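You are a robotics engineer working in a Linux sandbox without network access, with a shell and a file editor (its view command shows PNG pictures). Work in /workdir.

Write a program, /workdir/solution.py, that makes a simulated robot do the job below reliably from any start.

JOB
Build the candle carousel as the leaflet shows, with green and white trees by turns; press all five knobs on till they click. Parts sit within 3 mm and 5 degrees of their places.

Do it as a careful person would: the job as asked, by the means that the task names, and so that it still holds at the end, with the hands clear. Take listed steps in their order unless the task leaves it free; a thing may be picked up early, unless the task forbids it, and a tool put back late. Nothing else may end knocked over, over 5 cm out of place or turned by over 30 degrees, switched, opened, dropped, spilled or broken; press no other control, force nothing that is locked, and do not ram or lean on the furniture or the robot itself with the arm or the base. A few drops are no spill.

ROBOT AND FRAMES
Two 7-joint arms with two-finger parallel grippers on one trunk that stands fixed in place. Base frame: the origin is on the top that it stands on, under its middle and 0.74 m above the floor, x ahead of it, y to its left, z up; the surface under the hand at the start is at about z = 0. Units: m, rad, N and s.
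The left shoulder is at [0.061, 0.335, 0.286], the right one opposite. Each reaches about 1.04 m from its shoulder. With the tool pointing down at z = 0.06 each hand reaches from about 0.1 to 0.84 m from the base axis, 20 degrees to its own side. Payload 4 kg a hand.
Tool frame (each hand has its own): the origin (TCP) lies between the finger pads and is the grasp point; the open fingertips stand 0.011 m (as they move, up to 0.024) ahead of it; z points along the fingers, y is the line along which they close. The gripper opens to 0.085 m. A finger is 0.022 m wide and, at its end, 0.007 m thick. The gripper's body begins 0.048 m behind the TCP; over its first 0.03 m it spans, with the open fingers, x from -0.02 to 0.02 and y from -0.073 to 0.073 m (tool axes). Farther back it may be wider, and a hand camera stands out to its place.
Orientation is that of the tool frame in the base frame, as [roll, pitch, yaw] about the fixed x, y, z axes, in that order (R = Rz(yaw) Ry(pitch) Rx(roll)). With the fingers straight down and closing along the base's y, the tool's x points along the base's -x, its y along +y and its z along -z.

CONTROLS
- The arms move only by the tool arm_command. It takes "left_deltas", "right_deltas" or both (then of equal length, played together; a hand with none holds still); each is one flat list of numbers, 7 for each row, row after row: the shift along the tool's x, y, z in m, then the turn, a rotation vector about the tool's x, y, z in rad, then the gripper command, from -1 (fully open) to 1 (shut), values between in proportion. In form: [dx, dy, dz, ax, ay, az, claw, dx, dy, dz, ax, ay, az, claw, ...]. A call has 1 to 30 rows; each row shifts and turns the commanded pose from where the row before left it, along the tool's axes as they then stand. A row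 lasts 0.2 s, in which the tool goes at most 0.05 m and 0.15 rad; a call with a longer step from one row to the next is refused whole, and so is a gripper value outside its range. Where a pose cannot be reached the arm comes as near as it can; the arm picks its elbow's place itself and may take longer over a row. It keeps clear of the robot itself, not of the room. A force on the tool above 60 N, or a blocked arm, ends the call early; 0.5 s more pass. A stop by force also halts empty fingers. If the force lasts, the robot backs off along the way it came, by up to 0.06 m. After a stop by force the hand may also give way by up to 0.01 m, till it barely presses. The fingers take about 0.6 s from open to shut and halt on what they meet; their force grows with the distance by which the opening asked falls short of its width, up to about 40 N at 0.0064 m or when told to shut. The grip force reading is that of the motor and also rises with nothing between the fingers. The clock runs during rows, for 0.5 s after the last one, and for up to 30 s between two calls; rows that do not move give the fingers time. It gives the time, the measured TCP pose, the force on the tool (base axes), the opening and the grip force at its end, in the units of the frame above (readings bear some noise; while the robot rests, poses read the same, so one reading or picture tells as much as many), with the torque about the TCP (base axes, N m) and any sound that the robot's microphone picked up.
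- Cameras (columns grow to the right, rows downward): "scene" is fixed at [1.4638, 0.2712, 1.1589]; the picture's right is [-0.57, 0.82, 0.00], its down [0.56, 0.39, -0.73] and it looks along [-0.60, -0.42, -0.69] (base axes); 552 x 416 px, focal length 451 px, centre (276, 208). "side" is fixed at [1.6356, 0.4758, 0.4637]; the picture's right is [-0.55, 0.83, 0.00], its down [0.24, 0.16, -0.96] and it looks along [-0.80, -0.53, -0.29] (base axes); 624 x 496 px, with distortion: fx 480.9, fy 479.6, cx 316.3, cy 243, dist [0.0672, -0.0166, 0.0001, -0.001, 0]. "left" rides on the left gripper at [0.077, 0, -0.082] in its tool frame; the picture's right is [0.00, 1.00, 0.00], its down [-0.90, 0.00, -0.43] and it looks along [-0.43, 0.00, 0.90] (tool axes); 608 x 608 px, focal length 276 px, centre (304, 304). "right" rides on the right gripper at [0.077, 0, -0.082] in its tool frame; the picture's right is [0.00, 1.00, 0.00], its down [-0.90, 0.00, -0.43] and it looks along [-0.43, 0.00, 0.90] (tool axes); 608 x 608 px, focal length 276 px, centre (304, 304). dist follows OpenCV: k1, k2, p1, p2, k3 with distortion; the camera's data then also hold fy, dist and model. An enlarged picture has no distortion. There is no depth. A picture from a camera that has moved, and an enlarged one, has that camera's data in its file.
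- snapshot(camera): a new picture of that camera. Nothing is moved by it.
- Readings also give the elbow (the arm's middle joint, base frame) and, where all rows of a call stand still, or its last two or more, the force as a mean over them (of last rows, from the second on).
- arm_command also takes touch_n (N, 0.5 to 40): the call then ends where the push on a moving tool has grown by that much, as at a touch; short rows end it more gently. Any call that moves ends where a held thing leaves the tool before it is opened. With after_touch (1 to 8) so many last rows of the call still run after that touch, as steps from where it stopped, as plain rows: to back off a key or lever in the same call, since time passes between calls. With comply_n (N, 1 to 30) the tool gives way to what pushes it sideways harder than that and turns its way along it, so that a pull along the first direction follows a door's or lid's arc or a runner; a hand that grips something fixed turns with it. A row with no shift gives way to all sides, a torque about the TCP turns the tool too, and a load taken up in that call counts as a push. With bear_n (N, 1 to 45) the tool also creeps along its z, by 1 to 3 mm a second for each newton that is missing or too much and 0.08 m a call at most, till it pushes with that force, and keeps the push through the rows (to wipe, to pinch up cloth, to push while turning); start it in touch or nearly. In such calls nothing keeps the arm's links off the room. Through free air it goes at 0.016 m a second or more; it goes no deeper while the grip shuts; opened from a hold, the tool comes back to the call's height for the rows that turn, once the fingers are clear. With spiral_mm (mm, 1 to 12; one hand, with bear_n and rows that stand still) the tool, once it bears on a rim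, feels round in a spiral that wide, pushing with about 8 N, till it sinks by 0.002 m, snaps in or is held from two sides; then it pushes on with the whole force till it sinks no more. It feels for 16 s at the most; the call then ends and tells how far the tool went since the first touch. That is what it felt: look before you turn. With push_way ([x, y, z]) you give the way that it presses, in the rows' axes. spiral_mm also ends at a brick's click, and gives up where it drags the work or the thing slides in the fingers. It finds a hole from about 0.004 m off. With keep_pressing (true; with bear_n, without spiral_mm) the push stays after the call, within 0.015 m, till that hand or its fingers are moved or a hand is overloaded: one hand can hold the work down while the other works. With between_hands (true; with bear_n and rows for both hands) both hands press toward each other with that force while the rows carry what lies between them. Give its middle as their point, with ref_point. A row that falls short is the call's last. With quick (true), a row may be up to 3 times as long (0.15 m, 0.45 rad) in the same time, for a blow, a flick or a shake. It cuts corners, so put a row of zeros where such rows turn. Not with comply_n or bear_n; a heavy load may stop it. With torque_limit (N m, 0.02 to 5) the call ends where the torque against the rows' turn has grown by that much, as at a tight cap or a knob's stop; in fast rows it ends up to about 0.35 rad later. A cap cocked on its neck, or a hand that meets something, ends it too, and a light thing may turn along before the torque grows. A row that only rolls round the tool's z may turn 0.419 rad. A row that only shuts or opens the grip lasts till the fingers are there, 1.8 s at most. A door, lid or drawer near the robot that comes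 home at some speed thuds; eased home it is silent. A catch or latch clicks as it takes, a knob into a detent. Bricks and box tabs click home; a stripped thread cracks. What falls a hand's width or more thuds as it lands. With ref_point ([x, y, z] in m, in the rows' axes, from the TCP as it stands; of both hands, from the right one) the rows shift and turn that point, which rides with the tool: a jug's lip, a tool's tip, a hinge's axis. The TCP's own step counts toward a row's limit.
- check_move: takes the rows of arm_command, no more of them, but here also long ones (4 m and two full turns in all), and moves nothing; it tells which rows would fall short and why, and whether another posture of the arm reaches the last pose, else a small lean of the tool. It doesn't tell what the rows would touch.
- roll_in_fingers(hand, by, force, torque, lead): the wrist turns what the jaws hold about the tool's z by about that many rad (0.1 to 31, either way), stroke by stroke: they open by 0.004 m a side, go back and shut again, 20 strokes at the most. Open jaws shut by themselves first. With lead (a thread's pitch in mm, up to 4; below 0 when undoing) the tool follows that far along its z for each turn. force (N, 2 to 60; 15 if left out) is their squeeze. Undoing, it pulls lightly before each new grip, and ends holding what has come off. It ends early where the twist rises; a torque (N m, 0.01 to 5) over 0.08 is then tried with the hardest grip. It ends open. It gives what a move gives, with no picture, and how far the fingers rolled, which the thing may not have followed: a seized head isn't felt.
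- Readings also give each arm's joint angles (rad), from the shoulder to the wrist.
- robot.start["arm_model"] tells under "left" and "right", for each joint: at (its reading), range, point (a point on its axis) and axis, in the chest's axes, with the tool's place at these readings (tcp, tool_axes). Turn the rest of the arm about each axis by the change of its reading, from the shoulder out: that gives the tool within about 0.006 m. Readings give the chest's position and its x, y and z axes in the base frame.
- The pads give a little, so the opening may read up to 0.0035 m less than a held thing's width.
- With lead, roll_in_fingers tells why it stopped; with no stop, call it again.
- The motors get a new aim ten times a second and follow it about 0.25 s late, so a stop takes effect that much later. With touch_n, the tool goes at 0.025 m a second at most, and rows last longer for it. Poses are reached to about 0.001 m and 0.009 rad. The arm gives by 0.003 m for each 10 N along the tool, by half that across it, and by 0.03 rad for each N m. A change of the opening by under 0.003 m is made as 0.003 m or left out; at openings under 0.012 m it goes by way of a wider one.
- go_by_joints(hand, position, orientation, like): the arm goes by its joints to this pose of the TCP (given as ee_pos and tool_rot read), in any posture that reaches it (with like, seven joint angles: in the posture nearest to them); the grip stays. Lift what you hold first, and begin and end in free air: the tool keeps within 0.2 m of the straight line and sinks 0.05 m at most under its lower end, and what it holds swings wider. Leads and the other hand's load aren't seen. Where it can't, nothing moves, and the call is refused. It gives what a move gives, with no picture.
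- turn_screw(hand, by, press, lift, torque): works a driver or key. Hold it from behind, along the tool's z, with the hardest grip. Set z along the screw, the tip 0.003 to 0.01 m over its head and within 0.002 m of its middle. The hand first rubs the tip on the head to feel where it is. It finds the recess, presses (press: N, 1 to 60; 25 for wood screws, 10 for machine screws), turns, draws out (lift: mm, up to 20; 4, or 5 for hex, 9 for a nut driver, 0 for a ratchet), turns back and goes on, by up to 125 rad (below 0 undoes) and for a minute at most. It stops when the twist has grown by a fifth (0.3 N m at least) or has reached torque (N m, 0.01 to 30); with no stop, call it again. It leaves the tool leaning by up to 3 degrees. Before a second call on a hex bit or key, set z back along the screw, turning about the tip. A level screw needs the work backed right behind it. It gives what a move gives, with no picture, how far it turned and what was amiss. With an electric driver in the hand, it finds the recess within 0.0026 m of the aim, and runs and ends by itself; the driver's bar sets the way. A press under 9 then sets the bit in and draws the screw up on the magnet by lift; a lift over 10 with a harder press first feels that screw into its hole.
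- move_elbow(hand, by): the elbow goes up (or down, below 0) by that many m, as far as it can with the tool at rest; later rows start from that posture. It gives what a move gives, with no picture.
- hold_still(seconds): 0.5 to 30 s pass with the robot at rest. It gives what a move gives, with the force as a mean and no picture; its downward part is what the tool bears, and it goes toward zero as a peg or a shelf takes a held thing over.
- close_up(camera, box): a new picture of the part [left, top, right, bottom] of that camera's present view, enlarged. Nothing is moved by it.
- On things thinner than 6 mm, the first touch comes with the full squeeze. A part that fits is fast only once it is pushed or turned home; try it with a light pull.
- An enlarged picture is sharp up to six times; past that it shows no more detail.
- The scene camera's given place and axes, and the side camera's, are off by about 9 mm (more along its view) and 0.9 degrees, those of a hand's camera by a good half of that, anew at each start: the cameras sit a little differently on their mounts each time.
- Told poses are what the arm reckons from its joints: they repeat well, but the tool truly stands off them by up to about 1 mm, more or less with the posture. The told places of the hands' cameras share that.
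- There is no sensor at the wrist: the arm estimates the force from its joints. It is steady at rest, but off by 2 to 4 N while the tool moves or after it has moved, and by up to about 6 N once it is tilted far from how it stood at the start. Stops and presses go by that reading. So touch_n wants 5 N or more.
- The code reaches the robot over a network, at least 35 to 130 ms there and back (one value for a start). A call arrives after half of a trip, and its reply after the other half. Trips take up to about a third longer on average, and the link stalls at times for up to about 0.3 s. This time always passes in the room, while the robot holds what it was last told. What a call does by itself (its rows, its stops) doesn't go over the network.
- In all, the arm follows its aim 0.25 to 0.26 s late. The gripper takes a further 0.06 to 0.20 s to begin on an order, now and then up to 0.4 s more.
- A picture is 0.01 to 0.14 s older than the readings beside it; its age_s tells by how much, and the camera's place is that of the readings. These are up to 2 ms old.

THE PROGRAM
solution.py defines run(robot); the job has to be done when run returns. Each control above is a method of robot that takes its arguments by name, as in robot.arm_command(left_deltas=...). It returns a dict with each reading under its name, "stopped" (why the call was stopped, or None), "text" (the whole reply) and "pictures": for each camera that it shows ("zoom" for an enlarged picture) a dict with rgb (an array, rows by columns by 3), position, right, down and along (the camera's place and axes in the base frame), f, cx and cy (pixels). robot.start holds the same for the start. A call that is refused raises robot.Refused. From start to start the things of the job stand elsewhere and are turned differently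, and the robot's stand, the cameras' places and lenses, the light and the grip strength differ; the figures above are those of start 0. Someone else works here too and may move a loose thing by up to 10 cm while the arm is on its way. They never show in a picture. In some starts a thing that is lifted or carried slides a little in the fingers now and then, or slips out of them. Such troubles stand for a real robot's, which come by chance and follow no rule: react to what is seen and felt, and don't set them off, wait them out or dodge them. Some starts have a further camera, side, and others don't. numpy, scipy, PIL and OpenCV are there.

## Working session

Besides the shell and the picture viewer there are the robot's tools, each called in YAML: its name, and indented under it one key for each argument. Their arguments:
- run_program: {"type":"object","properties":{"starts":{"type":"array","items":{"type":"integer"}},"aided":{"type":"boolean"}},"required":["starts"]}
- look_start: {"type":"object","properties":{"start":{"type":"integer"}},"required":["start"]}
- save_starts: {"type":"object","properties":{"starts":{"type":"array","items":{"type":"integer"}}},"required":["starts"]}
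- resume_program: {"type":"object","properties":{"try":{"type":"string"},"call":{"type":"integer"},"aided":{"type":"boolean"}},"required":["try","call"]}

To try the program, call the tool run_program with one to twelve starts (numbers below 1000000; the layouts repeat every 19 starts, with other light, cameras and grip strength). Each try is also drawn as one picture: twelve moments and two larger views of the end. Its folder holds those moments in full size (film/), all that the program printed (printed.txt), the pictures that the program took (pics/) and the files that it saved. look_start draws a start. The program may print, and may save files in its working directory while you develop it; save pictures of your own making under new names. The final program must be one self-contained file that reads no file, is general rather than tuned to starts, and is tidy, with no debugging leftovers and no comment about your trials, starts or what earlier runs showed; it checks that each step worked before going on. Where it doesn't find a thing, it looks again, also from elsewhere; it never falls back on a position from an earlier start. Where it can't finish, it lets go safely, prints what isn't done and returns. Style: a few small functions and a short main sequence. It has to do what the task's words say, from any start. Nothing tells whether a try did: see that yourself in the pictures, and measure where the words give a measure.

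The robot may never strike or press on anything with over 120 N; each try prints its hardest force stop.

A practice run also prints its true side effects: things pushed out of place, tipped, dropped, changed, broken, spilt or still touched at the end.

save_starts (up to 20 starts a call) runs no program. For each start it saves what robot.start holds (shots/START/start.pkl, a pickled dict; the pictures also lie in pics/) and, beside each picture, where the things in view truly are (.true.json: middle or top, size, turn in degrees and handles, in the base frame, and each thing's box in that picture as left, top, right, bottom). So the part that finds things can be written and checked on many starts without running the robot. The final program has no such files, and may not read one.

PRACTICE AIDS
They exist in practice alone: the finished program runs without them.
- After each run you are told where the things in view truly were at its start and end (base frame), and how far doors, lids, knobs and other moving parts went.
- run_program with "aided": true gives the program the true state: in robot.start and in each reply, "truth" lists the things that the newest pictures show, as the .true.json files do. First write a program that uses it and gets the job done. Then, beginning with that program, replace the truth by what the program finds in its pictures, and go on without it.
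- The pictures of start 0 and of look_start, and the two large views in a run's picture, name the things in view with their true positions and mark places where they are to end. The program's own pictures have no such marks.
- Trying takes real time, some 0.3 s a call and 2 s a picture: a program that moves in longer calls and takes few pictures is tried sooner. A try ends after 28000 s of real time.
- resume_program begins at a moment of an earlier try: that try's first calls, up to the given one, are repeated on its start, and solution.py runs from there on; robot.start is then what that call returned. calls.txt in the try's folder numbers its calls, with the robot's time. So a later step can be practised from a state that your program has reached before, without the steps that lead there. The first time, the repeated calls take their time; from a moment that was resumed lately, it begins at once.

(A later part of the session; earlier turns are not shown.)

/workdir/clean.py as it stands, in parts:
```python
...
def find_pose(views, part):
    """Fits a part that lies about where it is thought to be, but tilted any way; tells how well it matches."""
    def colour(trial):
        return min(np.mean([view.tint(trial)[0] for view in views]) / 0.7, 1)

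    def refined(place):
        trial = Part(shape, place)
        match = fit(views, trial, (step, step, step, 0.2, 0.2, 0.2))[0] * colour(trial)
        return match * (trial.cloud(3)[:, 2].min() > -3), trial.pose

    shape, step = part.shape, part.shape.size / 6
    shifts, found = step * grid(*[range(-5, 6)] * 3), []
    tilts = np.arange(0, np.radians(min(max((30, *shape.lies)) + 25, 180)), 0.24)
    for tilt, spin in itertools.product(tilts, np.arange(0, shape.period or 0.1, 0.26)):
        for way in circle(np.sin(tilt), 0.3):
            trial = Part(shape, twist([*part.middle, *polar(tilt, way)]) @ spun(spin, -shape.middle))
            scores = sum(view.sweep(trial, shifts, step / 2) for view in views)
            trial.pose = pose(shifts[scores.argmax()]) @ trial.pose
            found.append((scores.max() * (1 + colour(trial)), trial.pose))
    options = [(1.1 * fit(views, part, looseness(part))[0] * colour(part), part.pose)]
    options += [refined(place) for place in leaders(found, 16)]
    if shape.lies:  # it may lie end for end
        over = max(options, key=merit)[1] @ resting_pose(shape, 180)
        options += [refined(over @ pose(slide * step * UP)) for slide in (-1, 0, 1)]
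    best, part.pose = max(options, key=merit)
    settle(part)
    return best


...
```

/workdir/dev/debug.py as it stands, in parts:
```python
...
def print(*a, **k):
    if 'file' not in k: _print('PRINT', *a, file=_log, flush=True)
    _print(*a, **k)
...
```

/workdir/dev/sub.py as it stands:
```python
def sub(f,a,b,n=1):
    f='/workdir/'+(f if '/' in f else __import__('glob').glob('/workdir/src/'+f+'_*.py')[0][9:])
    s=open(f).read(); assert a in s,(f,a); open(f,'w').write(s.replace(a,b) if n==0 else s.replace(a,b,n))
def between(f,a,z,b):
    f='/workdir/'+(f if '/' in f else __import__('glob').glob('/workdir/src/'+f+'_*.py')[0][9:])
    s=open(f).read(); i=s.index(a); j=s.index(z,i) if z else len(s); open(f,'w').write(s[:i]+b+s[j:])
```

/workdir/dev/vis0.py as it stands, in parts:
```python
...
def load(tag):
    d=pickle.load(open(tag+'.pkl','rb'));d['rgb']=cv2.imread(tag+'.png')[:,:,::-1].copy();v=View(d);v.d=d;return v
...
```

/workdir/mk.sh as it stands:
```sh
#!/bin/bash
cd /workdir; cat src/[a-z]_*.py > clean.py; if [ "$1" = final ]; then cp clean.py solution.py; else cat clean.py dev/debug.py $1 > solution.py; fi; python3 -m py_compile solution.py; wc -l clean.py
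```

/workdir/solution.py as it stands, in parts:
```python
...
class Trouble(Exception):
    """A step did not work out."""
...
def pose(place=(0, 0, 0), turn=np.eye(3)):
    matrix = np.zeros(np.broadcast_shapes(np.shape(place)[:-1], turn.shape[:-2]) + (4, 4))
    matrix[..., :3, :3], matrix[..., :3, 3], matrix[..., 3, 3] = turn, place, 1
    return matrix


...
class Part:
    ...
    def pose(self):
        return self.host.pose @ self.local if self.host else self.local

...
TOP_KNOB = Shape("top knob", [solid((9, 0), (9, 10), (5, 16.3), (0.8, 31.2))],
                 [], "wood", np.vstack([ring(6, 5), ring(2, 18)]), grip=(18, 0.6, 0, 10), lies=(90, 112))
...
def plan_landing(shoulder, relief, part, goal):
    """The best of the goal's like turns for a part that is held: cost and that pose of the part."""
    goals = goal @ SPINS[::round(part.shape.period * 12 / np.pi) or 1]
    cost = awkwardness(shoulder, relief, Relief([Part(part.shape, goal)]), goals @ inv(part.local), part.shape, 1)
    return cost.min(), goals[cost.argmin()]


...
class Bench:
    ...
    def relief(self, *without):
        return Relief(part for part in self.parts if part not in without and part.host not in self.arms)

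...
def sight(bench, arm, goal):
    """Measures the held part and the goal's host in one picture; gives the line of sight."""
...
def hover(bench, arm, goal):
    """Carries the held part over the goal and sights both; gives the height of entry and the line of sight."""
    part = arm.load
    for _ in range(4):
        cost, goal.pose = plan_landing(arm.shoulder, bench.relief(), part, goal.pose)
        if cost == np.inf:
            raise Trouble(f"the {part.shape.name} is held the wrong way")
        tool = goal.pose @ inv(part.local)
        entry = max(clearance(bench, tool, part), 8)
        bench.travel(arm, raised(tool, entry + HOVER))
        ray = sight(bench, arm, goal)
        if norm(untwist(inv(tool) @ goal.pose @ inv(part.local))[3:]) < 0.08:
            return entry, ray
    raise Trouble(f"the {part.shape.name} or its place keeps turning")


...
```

```bash
cd /workdir; python3 - <<'E'
import glob, cv2, json, numpy as np
B={112:(565,62),113:(562,14),114:(624,-30),115:(557,81),116:(609,55),117:(563,72),118:(625,4),119:(619,-19),120:(623,26),121:(539,67),122:(593,7),123:(590,13)}
K=[];Tr=[]
for s,b in B.items():
    f=sorted(glob.glob(f'runs/033_start{s}/pics/*.png'))
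    J=[json.load(open(p[:-4]+'.json')) for p in f]
    pos=np.array([j['position'] for j in J])*1e3
    d=np.linalg.norm(pos-np.r_[b,158],axis=1); h=pos[:,2]-158
    k=[i for i in range(len(f)-22,len(f)-6) if 'zoom' in f[i] and 215<d[i]<290 and 185<h[i]<285][-1]
    def tile(i):
        im=cv2.resize(cv2.imread(f[i]),(266,266),interpolation=cv2.INTER_AREA); cv2.putText(im,f'{s} {f[i].split("/")[-1][:3]}',(5,18),0,0.55,(0,255,255),2); return im
    K.append(tile(k))
    best=None
    for i in range(20,len(f)-25):
        if np.linalg.norm(pos[i,:2]-b)<160 and 'zoom' in f[i]:
            im=cv2.resize(cv2.imread(f[i]),(150,150)).astype(float)+3
            g=((np.log(im[...,1]/im[...,2])>0.3)&(im[...,1]>im[...,0])).astype(np.uint8)
            n,l,st,c=cv2.connectedComponentsWithStats(g); a=sorted(st[1:,4])[::-1]+[0,0]
            if best is None or a[1]>best[0]: best=a[1],i
    Tr.append(tile(best[1]))
T=K+Tr
cv2.imwrite('pics/chk033.png',np.vstack([np.hstack(T[k:k+6]) for k in range(0,24,6)]))
E
```

```text
(no output)
```

View /workdir/pics/chk033.png

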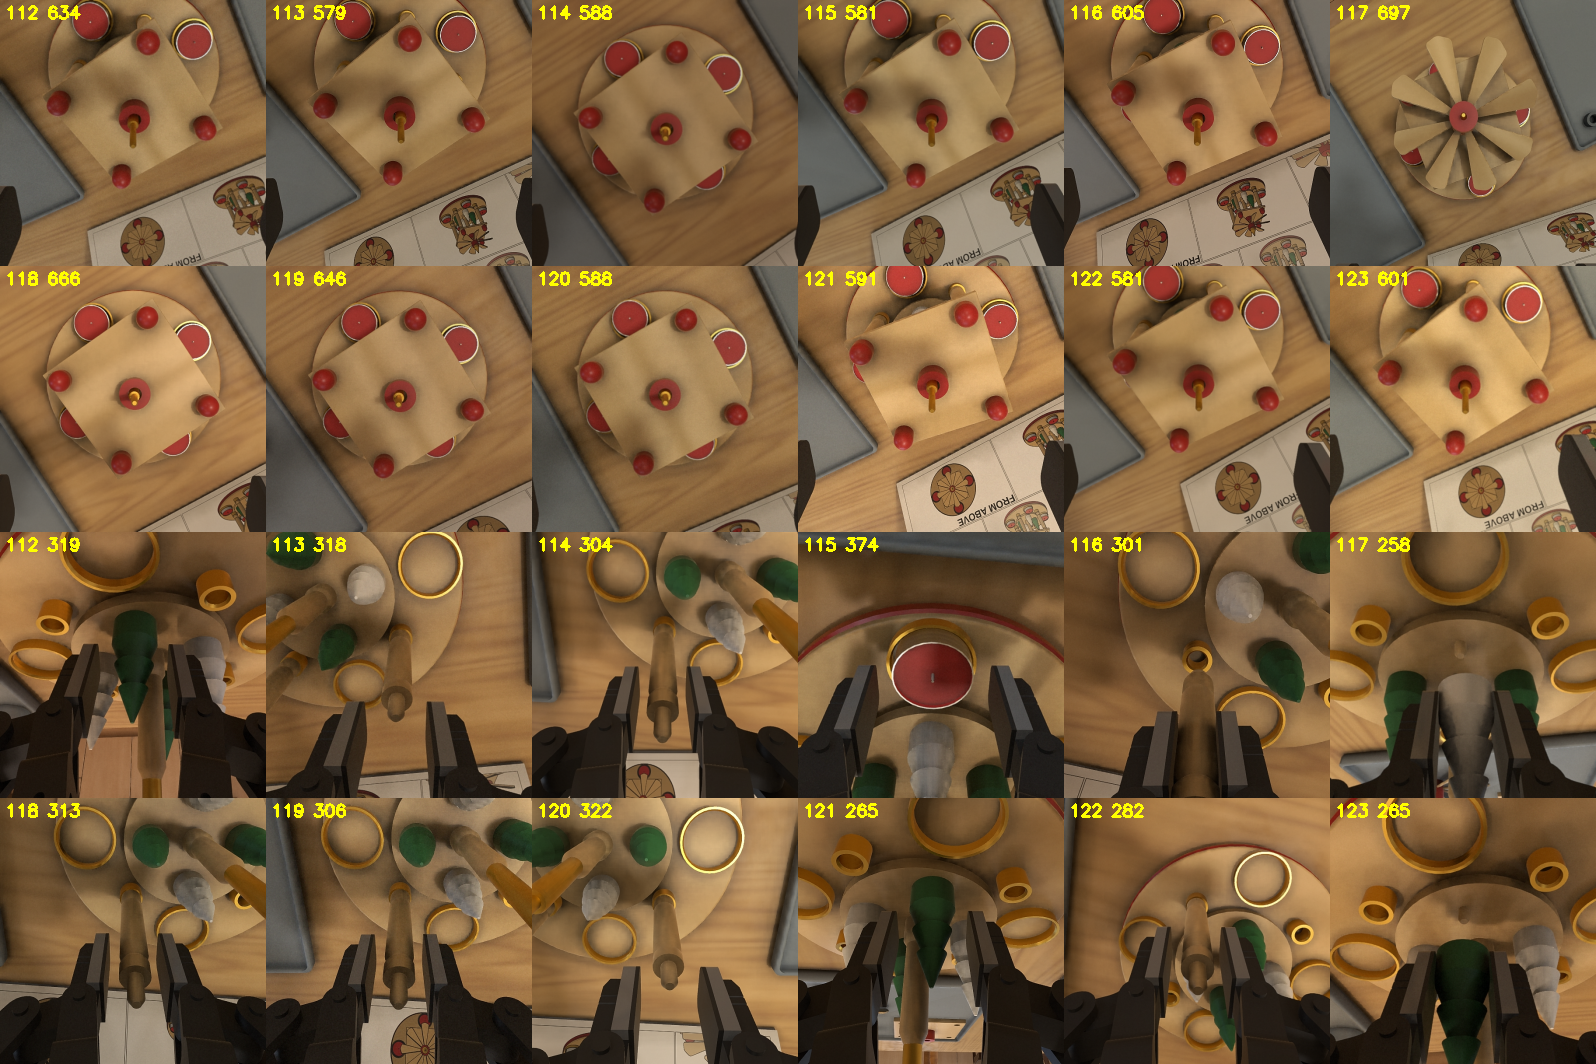

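```bash
cd /workdir; python3 - <<'E'
import glob, cv2, numpy as np
T=[]
for s in (112,118,119):
    f=sorted(glob.glob(f'runs/033_start{s}/pics/*.png'))
    k=[i for i,p in enumerate(f) if 'zoom' not in p and i>20][0]
    print(s,[p.split('/')[-1] for p in f[k-3:k+13]])
    for p in f[k-3:k+13]:
        im=cv2.resize(cv2.imread(p),(200,200),interpolation=cv2.INTER_AREA); cv2.putText(im,f'{s} {p.split("/")[-1][:3]}',(5,16),0,0.5,(0,255,255),2); T.append(im)
cv2.imwrite('pics/retry033.png',np.vstack([np.hstack(T[k:k+8]) for k in range(0,len(T),8)]))
E
```

```text
112 ['131_zoom.png', '139_zoom.png', '148_zoom.png', '154_left.png', '162_right.png', '170_zoom.png', '175_zoom.png', '179_zoom.png', '183_zoom.png', '188_zoom.png', '196_zoom.png', '205_zoom.png', '213_zoom.png', '219_zoom.png', '228_zoom.png', '236_zoom.png']
118 ['383_zoom.png', '389_zoom.png', '394_zoom.png', '409_left.png', '418_right.png', '425_zoom.png', '429_zoom.png', '437_zoom.png', '441_zoom.png', '445_zoom.png', '449_zoom.png', '455_zoom.png', '463_zoom.png', '469_zoom.png', '474_zoom.png', '482_zoom.png']
119 ['444_zoom.png', '455_zoom.png', '461_zoom.png', '470_left.png', '479_right.png', '483_zoom.png', '490_zoom.png', '495_zoom.png', '499_zoom.png', '503_zoom.png', '511_zoom.png', '515_zoom.png', '519_zoom.png', '524_zoom.png', '529_zoom.png', '536_zoom.png']
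```

View /workdir/pics/retry033.png

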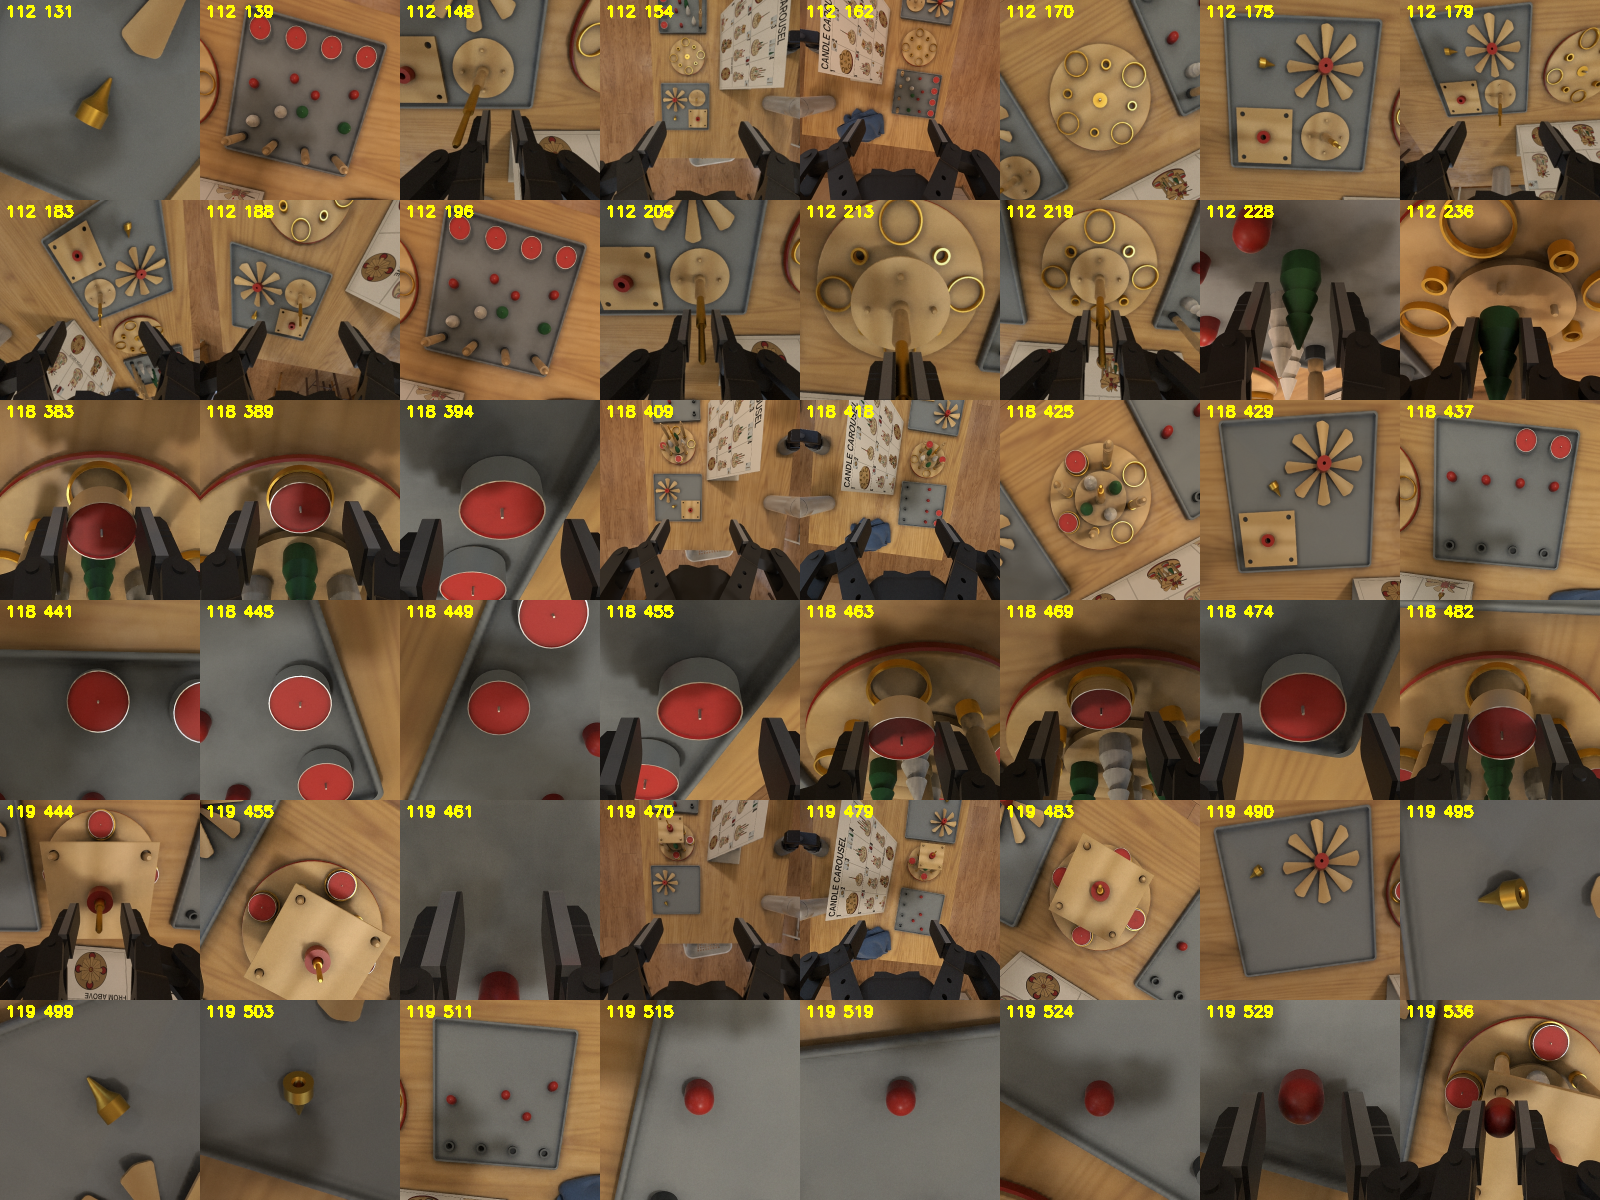

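```bash
cd /workdir; python3 - <<'E'
import json, numpy as np
from scipy.spatial.transform import Rotation as R
P=None
for k in (646,650,654,658,746):
    j=json.load(open(f'runs/033_start117/pics/{k}_zoom.json'))
    M=R.from_matrix(np.column_stack([j['right'],j['down'],j['along']]))
    print(k,np.round(np.array(j['position'])*1e3,1), None if P is None else np.round((M*P.inv()).as_rotvec(),3)); P=M
E
grep -n "snapshot" runs/033_start118/calls.txt; awk '$1>=345 && $1<=364' runs/033_start118/calls.txt | tr '\n' ';'; cat ev
```

```text
646 [579.1 174.2 285. ] None
650 [592.6 170.2 287.1] [ 0.002  0.001 -0.146]
654 [577.3 172.5 286.2] [ 0.006 -0.006  0.156]
658 [591.3 168.6 287.6] [ 0.008 -0.008 -0.152]
746 [579.5 172.6 284.5] [-0.021  0.018  0.135]
8:8 26.3 s snapshot
15:15 40.0 s snapshot
73:73 147.0 s snapshot
80:80 165.2 s snapshot
362:362 725.6 s snapshot
370:370 744.4 s snapshot
345 692.0 s arm_command;346 697.9 s arm_command;347 699.2 s arm_command;348 699.3 s close_up;349 700.6 s arm_command;350 702.1 s arm_command;351 703.5 s arm_command;352 705.6 s arm_command;353 706.9 s arm_command;354 707.8 s arm_command;355 714.5 s arm_command;356 717.2 s arm_command;357 718.6 s arm_command;358 719.5 s arm_command;359 722.9 s arm_command;360 724.2 s arm_command;361 725.5 s arm_command;362 725.6 s snapshot;363 732.8 s arm_command;364 736.1 s arm_command;#!/bin/bash
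# ev RUN START : events
L=/workdir/runs/$1_start$2/log.txt
echo "== $2: snaps $(grep -c "'snap" $L) leant $(grep -c leant $L) elbow $(grep -c ELBOW $L) minez $(grep -o 'ez [0-9]*' $L | cut -c4- | sort -n | head -1) $(tail -1 $L | cut -d. -f1)"
grep -E "PRINT|Trace|Error|FORCED|POSE|heard" $L | grep -v "'snap'" | sed -E "s/.*\{'heard': (.*)\}.*/heard \1/; s/ moved \[[^]]*\]//; s/ tint [0-9.]*//; s/ yaw [-0-9.]*//g; s/\.0\b//g; s/, / /g; s/  */ /g" | awk '/POSE/{k=$0; sub(/v[0-9]+/,"",k); if(k==p) next; p=k} {print}' | cut -c1-${3:-150}
```

```bash
cd /workdir; cp -r src src_bak_033; cp solution.py final_033.py; PYTHONPATH=dev python3 - <<'E'
from sub import *
sub('g','''        cost, goal.pose = plan_landing(arm.shoulder, bench.relief(), part, goal.pose)
        if cost == np.inf:
            raise Trouble(f"the {part.shape.name} is held the wrong way")
        tool = goal.pose @ inv(part.local)
''','''        cost, landing = plan_landing(arm.shoulder, bench.relief(), part, goal.pose)
        if cost == np.inf:
            raise Trouble(f"the {part.shape.name} is held the wrong way")
        goal.pose, tool = landing, landing @ inv(part.local)
''')
sub('g','''        ray = sight(bench, arm, goal)
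''','''        ray = sight(bench, arm, goal)
        if part.shape is TOP_KNOB:  # it need not follow a turn of the fan
            goal.pose = pose(goal.pose[:3, 3], landing[:3, :3])
''')
E
cat dev/s18.py; cat dev/x3.py
```

```text
from s3 import *
for t in sys.argv[1:]:
    r,n=t.split('/v');vs=[runview('%s/v%03d'%(r,int(n)+k)) for k in range(3)];n,B,T,m=vs[0].d['fits'][-1];p=Part(SH[n],B)
    for v in vs: v.screens=[s for s in v.screens if not(s.shape is p.shape and norm(s.middle-p.middle)<1)]
    t0=time.time();m2=find_pose(vs,p);print(t,n,'old %.2f'%m,desc(T),'| new %.2f'%m2,desc(p.pose),'%.0fs'%(time.time()-t0),flush=True)
# forced drops (development only)
import random as _rnd
_CHANCE = {'turntable': .5, 'green tree': .2, 'white tree': .2, 'pillar': .25, 'candle': .45, 'roof': .5, 'knob': .35, 'fan': .5, 'top knob': .5}
_armed = [False]; _seen = set()
_inst2 = install
def install(bench, shape, host, seat):
    key = shape.name, len([p for p in bench.all(shape) if p.host])
    if key not in _seen: _seen.add(key); _armed[0] = _rnd.random() < _CHANCE[shape.name]
    return _inst2(bench, shape, host, seat)
_send2 = Arm.send
def _sd2(self, moves, **o):
    if _armed[0] and self.load and len(moves) > 9 and not o:
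        _armed[0] = False; k = _rnd.randint(1, int(len(moves) * .8))
        _send2(self, moves[:k]); part, self.load = self.load, None
        note('FORCED DROP', part.shape.name, _d(part.pose), 'call', _calls[0])
        self.grip(part.shape.grip[0] + 6); self.send([np.zeros(6)] * 2); self.load = part; self.claw = 1.0
        return _send2(self, [np.zeros(6)])
    return _send2(self, moves, **o)
Arm.send = _sd2
TRIES = 4
```

```bash
cd /workdir; ./mk.sh; grep -H "POSE" runs/029_start4[0-5]/log.txt runs/029_start3[89]/log.txt | grep pillar | awk '{k=$0; sub(/v[0-9]+/,"",k); sub(/tint [0-9.]*/,"",k); if(k==p) next; p=k} {print}' | sed -E 's/runs\/029_start//; s/\/log.txt: *POSE//; s/ moved \[[^]]*\]//; s/ tint [0-9.]*//; s/ yaw [-0-9.]*//g' | cut -c1-140 | head -30; cd dev; time python3 s18.py 029.43/v162 029.43/v174
```

```text
1472 clean.py
40 5s v043 pillar m 0.65 [581.9, -83.6, 13.5] tilt 90.0 dir -90 TRUE err [-0.1, -0.1, -0.5] tilt 90
40 5s v055 pillar m 0.18 [543.2, -298.9, 4.6] tilt 3.5 dir -137 TRUE err [0.7, 3.8, -3.0] tilt 0
40 8s v059 pillar m 0.44 [487.4, -35.8, 0.0] tilt 0.0 dir 0 TRUE err [0.4, -0.8, -0.5] tilt 0
40 5s v071 pillar m 0.65 [589.0, -213.4, 13.5] tilt 90.0 dir 35 TRUE err [0.5, 0.3, -0.5] tilt 90
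43 4s v069 pillar m 0.37 [526.0, -274.5, 6.0] tilt 0.0 dir 0 TRUE err [-0.0, 0.5, -1.5] tilt 0
43 6s v073 pillar m 0.30 [658.5, -104.5, 15.0] tilt 0.0 dir 0 TRUE err [-0.5, 0.5, -1.5] tilt 0
43 5s v076 pillar m 0.26 [663.0, -69.0, 11.5] tilt 12.5 dir 80 TRUE err [6.0, 47.8, -6.3] tilt 0
43 6s v080 pillar m 0.28 [665.0, -64.2, 27.8] tilt 26.5 dir 102 TRUE err [1.0, 65.0, 5.5] tilt 0
43 5s v084 pillar m 0.14 [607.2, 215.8, 22.5] tilt 90.0 dir -8 TRUE err [3.1, 313.1, -49.5] tilt 0
43 4s v088 pillar m 0.37 [518.1, -407.6, 6.0] tilt 0.0 dir 0 TRUE err [0.1, 0.4, -1.5] tilt 0
43 6s v092 pillar m 0.28 [567.2, -67.6, 12.0] tilt 26.6 dir 35 TRUE err [-71.6, 51.8, -10.4] tilt 0
43 12s v096 pillar m 0.18 [680.0, 290.0, 4.7] tilt 70.1 dir -74 TRUE err [35.3, 344.8, -48.4] tilt 0
43 10s v100 pillar m 0.18 [492.1, -445.8, 23.9] tilt 29.7 dir 56 TRUE err [-10.4, -15.1, 9.1] tilt 0
43 4s v104 pillar m 0.28 [658.7, -104.5, 15.0] tilt 0.0 dir 0 TRUE err [-0.3, 0.5, -1.5] tilt 0
43 4s v108 pillar m 0.16 [561.7, -75.7, 33.0] tilt 90.0 dir 82 TRUE err [-89.9, 84.3, -39.0] tilt 0
43 4s v112 pillar m 0.17 [527.0, -278.1, 2.0] tilt 0.7 dir -19 TRUE err [1.6, -3.3, -5.5] tilt 0
43 4s v116 pillar m 0.22 [562.8, 29.3, 2.8] tilt 26.6 dir -17 TRUE err [-72.4, 127.0, -19.6] tilt 0
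43 5s v120 pillar m 0.19 [610.3, 375.1, 10.0] tilt 80.7 dir 175 TRUE err [-103.3, 484.7, -53.0] tilt 0
43 4s v124 pillar m 0.28 [658.7, -104.6, 15.0] tilt 0.0 dir 0 TRUE err [-0.3, 0.4, -1.5] tilt 0
43 3s v128 pillar m 0.19 [672.0, -64.9, 25.0] tilt 81.3 dir 173 TRUE err [-41.4, 47.1, -38.6] tilt 0
43 7s v132 pillar m 0.24 [711.8, 200.2, 17.3] tilt 95.8 dir 171 TRUE err [-1.7, 313.9, -60.3] tilt 0
43 5s v151 pillar m 0.49 [548.3, -222.2, 6.0] tilt 0.0 dir 0 TRUE err [-0.7, -0.2, -0.5] tilt 0
43 5s v155 pillar m 0.25 [573.7, -68.9, -1.8] tilt 15.1 dir 99 TRUE err [-68.5, -3.5, 14.8] tilt 76
43 5s v158 pillar m 0.41 [548.5, -222.1, 6.0] tilt 0.0 dir 0 TRUE err [-0.5, -0.1, -0.5] tilt 0
43 4s v162 pillar m 0.25 [651.7, -103.6, 33.0] tilt 90.0 dir 104 TRUE err [-1.3, 1.3, -4.0] tilt 76
43 4s v166 pillar m 0.13 [606.9, 215.7, 22.5] tilt 90.0 dir -8 TRUE err [-1.1, 182.0, -50.5] tilt 0
43 5s v170 pillar m 0.17 [657.7, -97.5, 44.4] tilt 109.7 dir 156 TRUE err [-30.1, -25.3, -11.3] tilt 76
43 3s v174 pillar m 0.24 [650.7, -101.4, 33.0] tilt 90.0 dir 103 TRUE err [-1.8, 3.6, -4.0] tilt 76
43 5s v178 pillar m 0.19 [629.9, 259.4, 14.2] tilt 84.3 dir -33 TRUE err [13.2, 203.4, -53.3] tilt 0
43 5s v182 pillar m 0.23 [669.4, -62.3, 32.3] tilt 99.2 dir -174 TRUE err [-25.1, -16.7, -13.6] tilt 76
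029.43/v162 pillar old 0.25 [ 651.74 -103.63   33.  ] tilt 90.0 dir 104 yaw 103.5 | new 0.34 [628.72  -3.18  44.4 ] tilt 99.9 dir -77 yaw 102.5 5s
029.43/v174 pillar old 0.24 [ 650.67 -101.44   33.  ] tilt 90.0 dir 103 yaw 103.0 | new 0.35 [628.19  -1.49  45.39] tilt 100.4 dir -78 yaw 102.4 5s
real	0m10.203s
user	0m10.080s
sys	0m0.280s
```

```bash
cd /workdir; PYTHONPATH=dev python3 - <<'E'
from sub import *
sub('c','''    if shape.lies:  # it may lie end for end
''','''    for _ in range(2 if shape.lies else 0):  # it may lie end for end
''')
E
./mk.sh; cd dev; time python3 s18.py 029.43/v162 029.43/v174 029.43/v170 029.43/v182 029.40/v043 029.40/v071 029.43/v069 029.43/v151
```

```text
1472 clean.py
029.43/v162 pillar old 0.25 [ 651.74 -103.63   33.  ] tilt 90.0 dir 104 yaw 103.5 | new 0.51 [ 649.94 -103.31   23.09] tilt 75.9 dir 101 yaw 101.3 6s
029.43/v174 pillar old 0.24 [ 650.67 -101.44   33.  ] tilt 90.0 dir 103 yaw 103.0 | new 0.36 [ 650.03 -101.53   25.32] tilt 78.0 dir 102 yaw 102.2 5s
029.43/v170 pillar old 0.17 [657.72 -97.51  44.41] tilt 109.7 dir 156 yaw -23.9 | new 0.17 [657.68 -97.51  44.23] tilt 110.0 dir 156 yaw -24.0 6s
029.43/v182 pillar old 0.23 [669.38 -62.32  32.32] tilt 99.2 dir -174 yaw 5.6 | new 0.23 [669.44 -62.24  32.18] tilt 99.1 dir -174 yaw 5.7 7s
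029.40/v043 pillar old 0.65 [581.87 -83.63  13.5 ] tilt 90.0 dir -90 yaw -90.0 | new 0.64 [581.87 -83.62  13.5 ] tilt 90.0 dir -90 yaw -90.0 7s
029.40/v071 pillar old 0.65 [ 588.98 -213.43   13.5 ] tilt 90.0 dir 35 yaw 34.9 | new 0.65 [ 588.98 -213.42   13.5 ] tilt 90.0 dir 35 yaw 34.9 7s
029.43/v069 pillar old 0.37 [ 526.   -274.55    6.  ] tilt 0.0 dir 0 yaw -5.8 | new 0.37 [ 525.98 -274.57    6.  ] tilt 0.0 dir 0 yaw -1.5 7s
029.43/v151 pillar old 0.49 [ 548.33 -222.18    6.  ] tilt 0.0 dir 0 yaw -139.5 | new 0.49 [ 548.33 -222.18    6.  ] tilt 0.0 dir 0 yaw -139.8 9s
real	0m55.341s
user	0m55.021s
sys	0m0.500s
```

```bash
cd /workdir; ./mk.sh dev/x3.py
```

```text
1472 clean.py
```

run_program:
  starts: [46,47,48,49,50,51]
  aided: true

```text
start 46: the program ran to its end; ended at 1822 s after 965 calls; force stops 0; side effects: none; picture: runs/034_start46/film.png
truly, at the start (base frame, m): carousel base middle [0.593, 0.007, 0.017], turned 87.0 degrees; carousel turntable middle [0.545, 0.223, 0.084], turned 0.0 degrees; wooden tree middle [0.607, -0.355, 0.033], turned 0.0 degrees; carousel pillar middle [0.54, -0.355, 0.063], turned 0.0 degrees; carousel candle middle [0.74, -0.355, 0.015], turned 0.0 degrees; wooden tree middle [0.581, -0.192, 0.033], turned 139.0 degrees; carousel pillar middle [0.54, -0.288, 0.063], turned 0.0 degrees; carousel candle middle [0.74, -0.288, 0.015], turned 0.0 degrees; wooden tree middle [0.582, -0.254, 0.033], turned -50.0 degrees; carousel pillar middle [0.54, -0.222, 0.063], turned 0.0 degrees; carousel candle middle [0.74, -0.222, 0.015], turned 0.0 degrees; wooden tree middle [0.628, -0.153, 0.033], turned 100.0 degrees; carousel pillar middle [0.54, -0.155, 0.063], turned 0.0 degrees; carousel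 candle middle [0.74, -0.155, 0.015], turned 0.0 degrees; carousel roof middle [0.554, 0.377, 0.016], turned 90.0 degrees; carousel fan middle [0.69, 0.26, 0.018], turned 0.0 degrees
truly, at the end (base frame, m): carousel base middle [0.593, 0.007, 0.017], turned 87.0 degrees; carousel turntable middle [0.593, 0.007, 0.097], turned 176.0 degrees; wooden tree middle [0.56, 0.009, 0.053], turned 121.0 degrees; carousel pillar middle [0.636, -0.04, 0.073], turned 114.0 degrees; carousel candle middle [0.59, -0.071, 0.025], turned -141.0 degrees; wooden tree middle [0.59, -0.025, 0.053], turned 44.0 degrees; carousel pillar middle [0.547, -0.035, 0.073], turned -3.0 degrees; carousel candle middle [0.515, 0.011, 0.025], turned -89.0 degrees; wooden tree middle [0.626, 0.004, 0.053], turned -67.0 degrees; carousel pillar middle [0.551, 0.054, 0.073], turned -2.0 degrees; carousel candle middle [0.597, 0.085, 0.025], turned 72.0 degrees; wooden tree middle [0.595, 0.04, 0.053], turned -70.0 degrees; carousel pillar middle [0.64, 0.049, 0.073], turned -63.0 degrees; carousel candle middle [0.672, 0.003, 0.025], turned -21.0 degrees; carousel roof middle [0.593, 0.007, 0.123], turned -3.0 degrees; carousel fan middle [0.593, 0.007, 0.154], turned -2.0 degrees
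the green tree slipped out of the fingers
the pillar slipped out of the fingers
the candle slipped out of the fingers
the knob slipped out of the fingers

start 47: the program ran to its end; ended at 2375 s after 1219 calls; force stops 0; side effects: none; picture: runs/034_start47/film.png
truly, at the start (base frame, m): carousel base middle [0.59, 0.013, 0.017], turned 96.0 degrees; carousel turntable middle [0.545, 0.223, 0.084], turned 0.0 degrees; wooden tree middle [0.607, -0.355, 0.033], turned 0.0 degrees; carousel pillar middle [0.54, -0.355, 0.063], turned 0.0 degrees; carousel candle middle [0.74, -0.355, 0.015], turned 0.0 degrees; wooden tree middle [0.596, -0.234, 0.033], turned -38.0 degrees; carousel pillar middle [0.54, -0.288, 0.063], turned 0.0 degrees; carousel candle middle [0.74, -0.288, 0.015], turned 0.0 degrees; wooden tree middle [0.607, -0.288, 0.033], turned 0.0 degrees; carousel pillar middle [0.54, -0.222, 0.063], turned 0.0 degrees; carousel candle middle [0.74, -0.222, 0.015], turned 0.0 degrees; wooden tree middle [0.607, -0.155, 0.033], turned 0.0 degrees; carousel pillar middle [0.54, -0.155, 0.063], turned 0.0 degrees; carousel candle middle [0.74, -0.155, 0.015], turned 0.0 degrees; carousel roof middle [0.554, 0.377, 0.016], turned 90.0 degrees; carousel fan middle [0.69, 0.26, 0.018], turned 0.0 degrees
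truly, at the end (base frame, m): carousel base middle [0.61, -0.079, 0.017], turned 94.0 degrees; carousel turntable middle [0.61, -0.078, 0.097], turned -175.0 degrees; wooden tree middle [0.613, -0.11, 0.053], turned -26.0 degrees; carousel pillar middle [0.658, -0.12, 0.073], turned -33.0 degrees; carousel candle middle [0.533, -0.084, 0.025], turned -75.0 degrees; wooden tree middle [0.578, -0.081, 0.053], turned 78.0 degrees; carousel pillar middle [0.569, -0.126, 0.073], turned -69.0 degrees; carousel candle middle [0.616, -0.157, 0.025], turned 59.0 degrees; wooden tree middle [0.607, -0.046, 0.053], turned 165.0 degrees; carousel pillar middle [0.563, -0.037, 0.073], turned -10.0 degrees; carousel candle middle [0.604, 0.0, 0.025], turned -142.0 degrees; wooden tree middle [0.642, -0.076, 0.053], turned -83.0 degrees; carousel pillar middle [0.652, -0.031, 0.073], turned -68.0 degrees; carousel candle middle [0.689, -0.073, 0.025], turned -120.0 degrees; carousel roof middle [0.61, -0.079, 0.123], turned -176.0 degrees; carousel fan middle [0.61, -0.078, 0.154], turned -42.0 degrees
the turntable and its place are not both to be seen
the candle slipped out of the fingers
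the roof slipped out of the fingers
the knob slipped out of the fingers
the knob slipped out of the fingers

start 48: the program ran to its end; ended at 3254 s after 1647 calls; force stops 0; side effects: none; picture: runs/034_start48/film.png
truly, at the start (base frame, m): carousel base middle [0.539, 0.0, 0.017], turned 89.0 degrees; carousel turntable middle [0.495, 0.223, 0.084], turned 0.0 degrees; wooden tree middle [0.557, -0.355, 0.033], turned 0.0 degrees; carousel pillar middle [0.49, -0.355, 0.063], turned 0.0 degrees; carousel candle middle [0.69, -0.355, 0.015], turned 0.0 degrees; wooden tree middle [0.58, -0.187, 0.033], turned -179.0 degrees; carousel pillar middle [0.49, -0.288, 0.063], turned 0.0 degrees; carousel candle middle [0.69, -0.288, 0.015], turned 0.0 degrees; wooden tree middle [0.555, -0.251, 0.033], turned -90.0 degrees; carousel pillar middle [0.49, -0.222, 0.063], turned 0.0 degrees; carousel candle middle [0.69, -0.222, 0.015], turned 0.0 degrees; wooden tree middle [0.579, -0.143, 0.033], turned 44.0 degrees; carousel pillar middle [0.49, -0.155, 0.063], turned 0.0 degrees; carousel candle middle [0.69, -0.155, 0.015], turned 0.0 degrees; carousel roof middle [0.504, 0.377, 0.016], turned 90.0 degrees; carousel fan middle [0.64, 0.26, 0.018], turned 0.0 degrees
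truly, at the end (base frame, m): carousel base middle [0.551, -0.093, 0.017], turned 87.0 degrees; carousel turntable middle [0.55, -0.093, 0.097], turned -2.0 degrees; wooden tree middle [0.549, -0.127, 0.053], turned -131.0 degrees; carousel pillar middle [0.504, -0.135, 0.073], turned 79.0 degrees; carousel candle middle [0.547, -0.171, 0.025], turned -69.0 degrees; wooden tree middle [0.517, -0.092, 0.053], turned -10.0 degrees; carousel pillar middle [0.593, -0.14, 0.073], turned -82.0 degrees; carousel candle middle [0.473, -0.089, 0.025], turned -109.0 degrees; wooden tree middle [0.551, -0.06, 0.053], turned 32.0 degrees; carousel pillar middle [0.509, -0.046, 0.073], turned 87.0 degrees; carousel candle middle [0.554, -0.015, 0.025], turned -176.0 degrees; wooden tree middle [0.583, -0.094, 0.053], turned 115.0 degrees; carousel pillar middle [0.598, -0.051, 0.073], turned 4.0 degrees; carousel candle middle [0.629, -0.097, 0.025], turned -103.0 degrees; carousel roof middle [0.55, -0.093, 0.123], turned -93.0 degrees; carousel fan middle [0.55, -0.093, 0.154], turned -139.0 degrees
the turntable and its place are not both to be seen
the green tree slipped out of the fingers
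the pillar slipped out of the fingers
the candle slipped out of the fingers
the candle slipped out of the fingers
the candle slipped out of the fingers
the candle slipped out of the fingers
the knob slipped out of the fingers

start 49: the program ran to its end; ended at 2517 s after 1279 calls; force stops 1, the hardest at 63 N; side effects: none; picture: runs/034_start49/film.png
truly, at the start (base frame, m): carousel base middle [0.606, 0.023, 0.017], turned 92.0 degrees; carousel turntable middle [0.545, 0.223, 0.084], turned 0.0 degrees; wooden tree middle [0.607, -0.355, 0.033], turned 0.0 degrees; carousel pillar middle [0.54, -0.355, 0.063], turned 0.0 degrees; carousel candle middle [0.74, -0.355, 0.015], turned 0.0 degrees; wooden tree middle [0.607, -0.222, 0.033], turned 0.0 degrees; carousel pillar middle [0.54, -0.288, 0.063], turned 0.0 degrees; carousel candle middle [0.74, -0.288, 0.015], turned 0.0 degrees; wooden tree middle [0.607, -0.288, 0.033], turned 0.0 degrees; carousel pillar middle [0.54, -0.222, 0.063], turned 0.0 degrees; carousel candle middle [0.74, -0.222, 0.015], turned 0.0 degrees; wooden tree middle [0.622, -0.138, 0.033], turned -131.0 degrees; carousel pillar middle [0.54, -0.155, 0.063], turned 0.0 degrees; carousel candle middle [0.74, -0.155, 0.015], turned 0.0 degrees; carousel roof middle [0.554, 0.377, 0.016], turned 90.0 degrees; carousel fan middle [0.69, 0.26, 0.018], turned 0.0 degrees
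truly, at the end (base frame, m): carousel base middle [0.606, 0.024, 0.017], turned 92.0 degrees; carousel turntable middle [0.606, 0.024, 0.097], turned -179.0 degrees; wooden tree middle [0.573, 0.023, 0.053], turned -159.0 degrees; carousel pillar middle [0.652, -0.02, 0.073], turned -43.0 degrees; carousel candle middle [0.529, 0.021, 0.025], turned 66.0 degrees; wooden tree middle [0.606, -0.009, 0.053], turned -134.0 degrees; carousel pillar middle [0.563, -0.022, 0.073], turned 2.0 degrees; carousel candle middle [0.604, 0.101, 0.025], turned 82.0 degrees; wooden tree middle [0.638, 0.024, 0.053], turned -29.0 degrees; carousel pillar middle [0.56, 0.067, 0.073], turned 89.0 degrees; carousel candle middle [0.685, 0.026, 0.025], turned -7.0 degrees; wooden tree middle [0.605, 0.057, 0.053], turned 50.0 degrees; carousel pillar middle [0.65, 0.07, 0.073], turned -44.0 degrees; carousel candle middle [0.608, -0.054, 0.025], turned 140.0 degrees; carousel roof middle [0.606, 0.023, 0.123], turned 91.0 degrees; carousel fan middle [0.606, 0.024, 0.154], turned -42.0 degrees
the green tree slipped out of the fingers
the pillar slipped out of the fingers
the candle is not where it was
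the candle slipped out of the fingers
the candle slipped out of the fingers
the candle is not where it was
the knob slipped out of the fingers
the knob slipped out of the fingers

start 50: the program ran to its end; ended at 1750 s after 910 calls; force stops 0; side effects: none; picture: runs/034_start50/film.png
truly, at the start (base frame, m): carousel base middle [0.523, 0.025, 0.017], turned 93.0 degrees; carousel turntable middle [0.445, 0.223, 0.084], turned 0.0 degrees; wooden tree middle [0.505, -0.354, 0.033], turned 5.0 degrees; carousel pillar middle [0.438, -0.36, 0.063], turned 5.0 degrees; carousel candle middle [0.637, -0.342, 0.015], turned 5.0 degrees; wooden tree middle [0.493, -0.221, 0.033], turned 5.0 degrees; carousel pillar middle [0.432, -0.293, 0.063], turned 5.0 degrees; carousel candle middle [0.631, -0.275, 0.015], turned 5.0 degrees; wooden tree middle [0.499, -0.287, 0.033], turned 5.0 degrees; carousel pillar middle [0.426, -0.227, 0.063], turned 5.0 degrees; carousel candle middle [0.625, -0.209, 0.015], turned 5.0 degrees; wooden tree middle [0.511, -0.177, 0.033], turned 42.0 degrees; carousel pillar middle [0.42, -0.161, 0.063], turned 5.0 degrees; carousel candle middle [0.619, -0.143, 0.015], turned 5.0 degrees; carousel roof middle [0.454, 0.377, 0.016], turned 90.0 degrees; carousel fan middle [0.59, 0.26, 0.018], turned 0.0 degrees
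truly, at the end (base frame, m): carousel base middle [0.523, 0.025, 0.017], turned 93.0 degrees; carousel turntable middle [0.523, 0.025, 0.097], turned -176.0 degrees; wooden tree middle [0.49, 0.023, 0.053], turned 129.0 degrees; carousel pillar middle [0.57, -0.018, 0.073], turned 23.0 degrees; carousel candle middle [0.527, -0.054, 0.025], turned 24.0 degrees; wooden tree middle [0.525, -0.008, 0.053], turned -81.0 degrees; carousel pillar middle [0.482, -0.022, 0.073], turned 8.0 degrees; carousel candle middle [0.445, 0.021, 0.025], turned -166.0 degrees; wooden tree middle [0.556, 0.027, 0.053], turned -9.0 degrees; carousel pillar middle [0.476, 0.067, 0.073], turned 23.0 degrees; carousel candle middle [0.519, 0.103, 0.025], turned 101.0 degrees; wooden tree middle [0.52, 0.058, 0.053], turned 135.0 degrees; carousel pillar middle [0.566, 0.072, 0.073], turned 9.0 degrees; carousel candle middle [0.601, 0.029, 0.025], turned -87.0 degrees; carousel roof middle [0.523, 0.024, 0.123], turned 93.0 degrees; carousel fan middle [0.523, 0.025, 0.154], turned -39.0 degrees
the candle is not where it was
the candle slipped out of the fingers
the candle slipped out of the fingers
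the fan slipped out of the fingers
the top knob slipped out of the fingers

start 51: the program ran to its end; ended at 2565 s after 1297 calls; force stops 0; side effects: none; picture: runs/034_start51/film.png
truly, at the start (base frame, m): carousel base middle [0.601, -0.025, 0.017], turned 91.0 degrees; carousel turntable middle [0.545, 0.173, 0.084], turned 0.0 degrees; wooden tree middle [0.591, -0.405, 0.033], turned 0.0 degrees; carousel pillar middle [0.524, -0.404, 0.063], turned 0.0 degrees; carousel candle middle [0.724, -0.406, 0.015], turned 0.0 degrees; wooden tree middle [0.593, -0.293, 0.033], turned -53.0 degrees; carousel pillar middle [0.525, -0.338, 0.063], turned 0.0 degrees; carousel candle middle [0.725, -0.339, 0.015], turned 0.0 degrees; wooden tree middle [0.591, -0.338, 0.033], turned 0.0 degrees; carousel pillar middle [0.525, -0.271, 0.063], turned 0.0 degrees; carousel candle middle [0.725, -0.272, 0.015], turned 0.0 degrees; wooden tree middle [0.612, -0.187, 0.033], turned -168.0 degrees; carousel pillar middle [0.526, -0.204, 0.063], turned 0.0 degrees; carousel candle middle [0.726, -0.206, 0.015], turned 0.0 degrees; carousel roof middle [0.554, 0.327, 0.016], turned 90.0 degrees; carousel fan middle [0.69, 0.21, 0.018], turned 0.0 degrees
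truly, at the end (base frame, m): carousel base middle [0.6, -0.029, 0.017], turned 90.0 degrees; carousel turntable middle [0.6, -0.029, 0.097], turned -90.0 degrees; wooden tree middle [0.6, -0.061, 0.053], turned -122.0 degrees; carousel pillar middle [0.645, -0.074, 0.073], turned 88.0 degrees; carousel candle middle [0.599, -0.108, 0.025], turned -144.0 degrees; wooden tree middle [0.568, -0.029, 0.053], turned 111.0 degrees; carousel pillar middle [0.555, -0.073, 0.073], turned -1.0 degrees; carousel candle middle [0.522, -0.029, 0.025], turned 61.0 degrees; wooden tree middle [0.6, 0.003, 0.053], turned 162.0 degrees; carousel pillar middle [0.556, 0.016, 0.073], turned -3.0 degrees; carousel candle middle [0.601, 0.048, 0.025], turned -25.0 degrees; wooden tree middle [0.632, -0.029, 0.053], turned -93.0 degrees; carousel pillar middle [0.646, 0.015, 0.073], turned -109.0 degrees; carousel candle middle [0.679, -0.03, 0.025], turned 47.0 degrees; carousel roof middle [0.6, -0.03, 0.123], turned 89.0 degrees; carousel fan middle [0.6, -0.029, 0.154], turned -13.0 degrees
the turntable and its place are not both to be seen
the green tree slipped out of the fingers
the pillar slipped out of the fingers
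the pillar slipped out of the fingers
the candle is not where it was
the candle slipped out of the fingers
the knob slipped out of the fingers
the knob slipped out of the fingers
the fan slipped out of the fingers
```

```bash
cd /workdir; for s in 46 47 48 49 50 51; do L=runs/034_start$s/log.txt; echo $s snaps $(grep -c "'snap" $L) forced $(grep -c FORCED $L) slips $(grep -c "PRINT.*slipped" $L) rescue $(grep -c RESCUE $L) tb $(grep -c Traceback $L); done; L=runs/034_start49/log.txt; n=$(grep -n -i "limit\|60 N" $L | head -1 | cut -d: -f1); echo line $n; sed -n "$((n-9)),$((n+7))p" $L | sed -E "s/ q \[[^]]*\]//; s/ tint [0-9.]*//" | cut -c1-260
```

```text
46 snaps 5 forced 6 slips 4 rescue 1 tb 0
47 snaps 5 forced 5 slips 4 rescue 0 tb 0
48 snaps 5 forced 8 slips 7 rescue 0 tb 0
49 snaps 5 forced 7 slips 6 rescue 0 tb 0
50 snaps 5 forced 5 slips 4 rescue 0 tb 0
51 snaps 5 forced 8 slips 7 rescue 0 tb 0
line 637
  r t880 19  [652.1, -19.1, 150.4] [1.1, 0.1, 4.9] err [-0.9, 0.7, 0.0] F [-1.3, -0.3, 1.7] w 7.2 ez 528   by <genexpr>
  r t882 5  [654.7, -20.1, 139.4] [1.6, 0.4, 5.3] err [1.7, -0.3, 7.0] F [-1.0, 0.2, 11.5] w 7.2 ez 526   by <genexpr>
v075 right by sight zoom 2.9 real 1370 MB 428
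    held v075 pillar m 0.20 [654.5, -22.1, 56.9] tilt 0.8 dir -118 yaw -43.2 moved [0.5, -2.6, 0.0] TRUE err [1.1, -2.8, 39.4] tilt 2 yaw -43.0
    refit v075 base m 0.50 [606.3, 23.6, -0.0] tilt 0.1 dir -134 yaw 1.5 moved [-0.1, -0.1, 0.0] TRUE err [0.3, 0.6, -0.0] tilt 0 yaw 92.0
v076 right by sight zoom 1.3 real 1374 MB 428
    held v076 pillar m 0.28 [658.2, -20.6, 57.3] tilt 0.8 dir -112 yaw -43.2 moved [3.8, 1.5, 0.3] TRUE err [5.0, -1.3, 39.8] tilt 2 yaw -43.0
    refit v076 base m 0.61 [606.2, 23.5, -0.0] tilt 0.1 dir -134 yaw 1.5 moved [-0.1, -0.1, -0.0] TRUE err [0.2, 0.5, -0.0] tilt 0 yaw 92.0
  r t884 3  [653.6, -17.9, 137.8] [1.3, -0.2, 6.7] err [4.9, 0.4, 21.8] F [-3.7, -4.2, 35.4] w 7.2 ez 529   by <genexpr>
  r t885 3  [653.7, -18.4, 137.6] [1.1, -0.3, 6.0] err [5.0, -0.1, 24.6] F [-3.3, -2.2, 4.4] w 7.2 ez 527 stopped in row 3 (right hand): the force on the tool passed its limit at 63 N (the readings are from after the stop); cmd is now the measured one  by <gen
  r t886 29 {'touch_n': 6} [653.9, -18.9, 137.4] [1.1, -0.1, 6.3] err [5.2, -0.6, 38.5] F [-2.0, -1.1, 2.4] w 7.2 ez 529 stopped in row 5 (right hand): touch; cmd now lies on the row's line, as far along as the tool got  by <genexpr>
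  r t888 4  [652.1, -18.1, 137.3] [1.5, -0.3, 5.5] err [3.4, 0.2, 5.3] F [0.6, -2.0, 8.1] w 7.2 ez 526   by <genexpr>
  r t889 1  [649.7, -17.5, 144.7] [1.5, -0.3, 4.9] err [-2.4, 0.6, -5.3] F [-1.0, -0.4, -0.1] w 7.2 ez 528   by <genexpr>
  r t890 1  [648.7, -18.4, 149.7] [1.5, -0.2, 4.9] err [-0.0, -0.1, -0.3] F [-0.2, 0.5, 0.2] w 7.2 ez 531   by <genexpr>
  r t891 4  [649.6, -18.5, 137.4] [1.5, -0.2, 5.0] err [0.9, -0.2, 5.4] F [-2.4, 1.0, 7.4] w 7.2 ez 527   by <genexpr>
v077 right by sight zoom 2.9 real 1419 MB 428
    held v077 pillar m 0.21 [652.8, -19.5, 47.8] tilt 0.4 dir -97 yaw -43.4 moved [0.0, 0.4, -7.5] TRUE err [2.7, -0.9, 30.3] tilt 2 yaw -44.0
```

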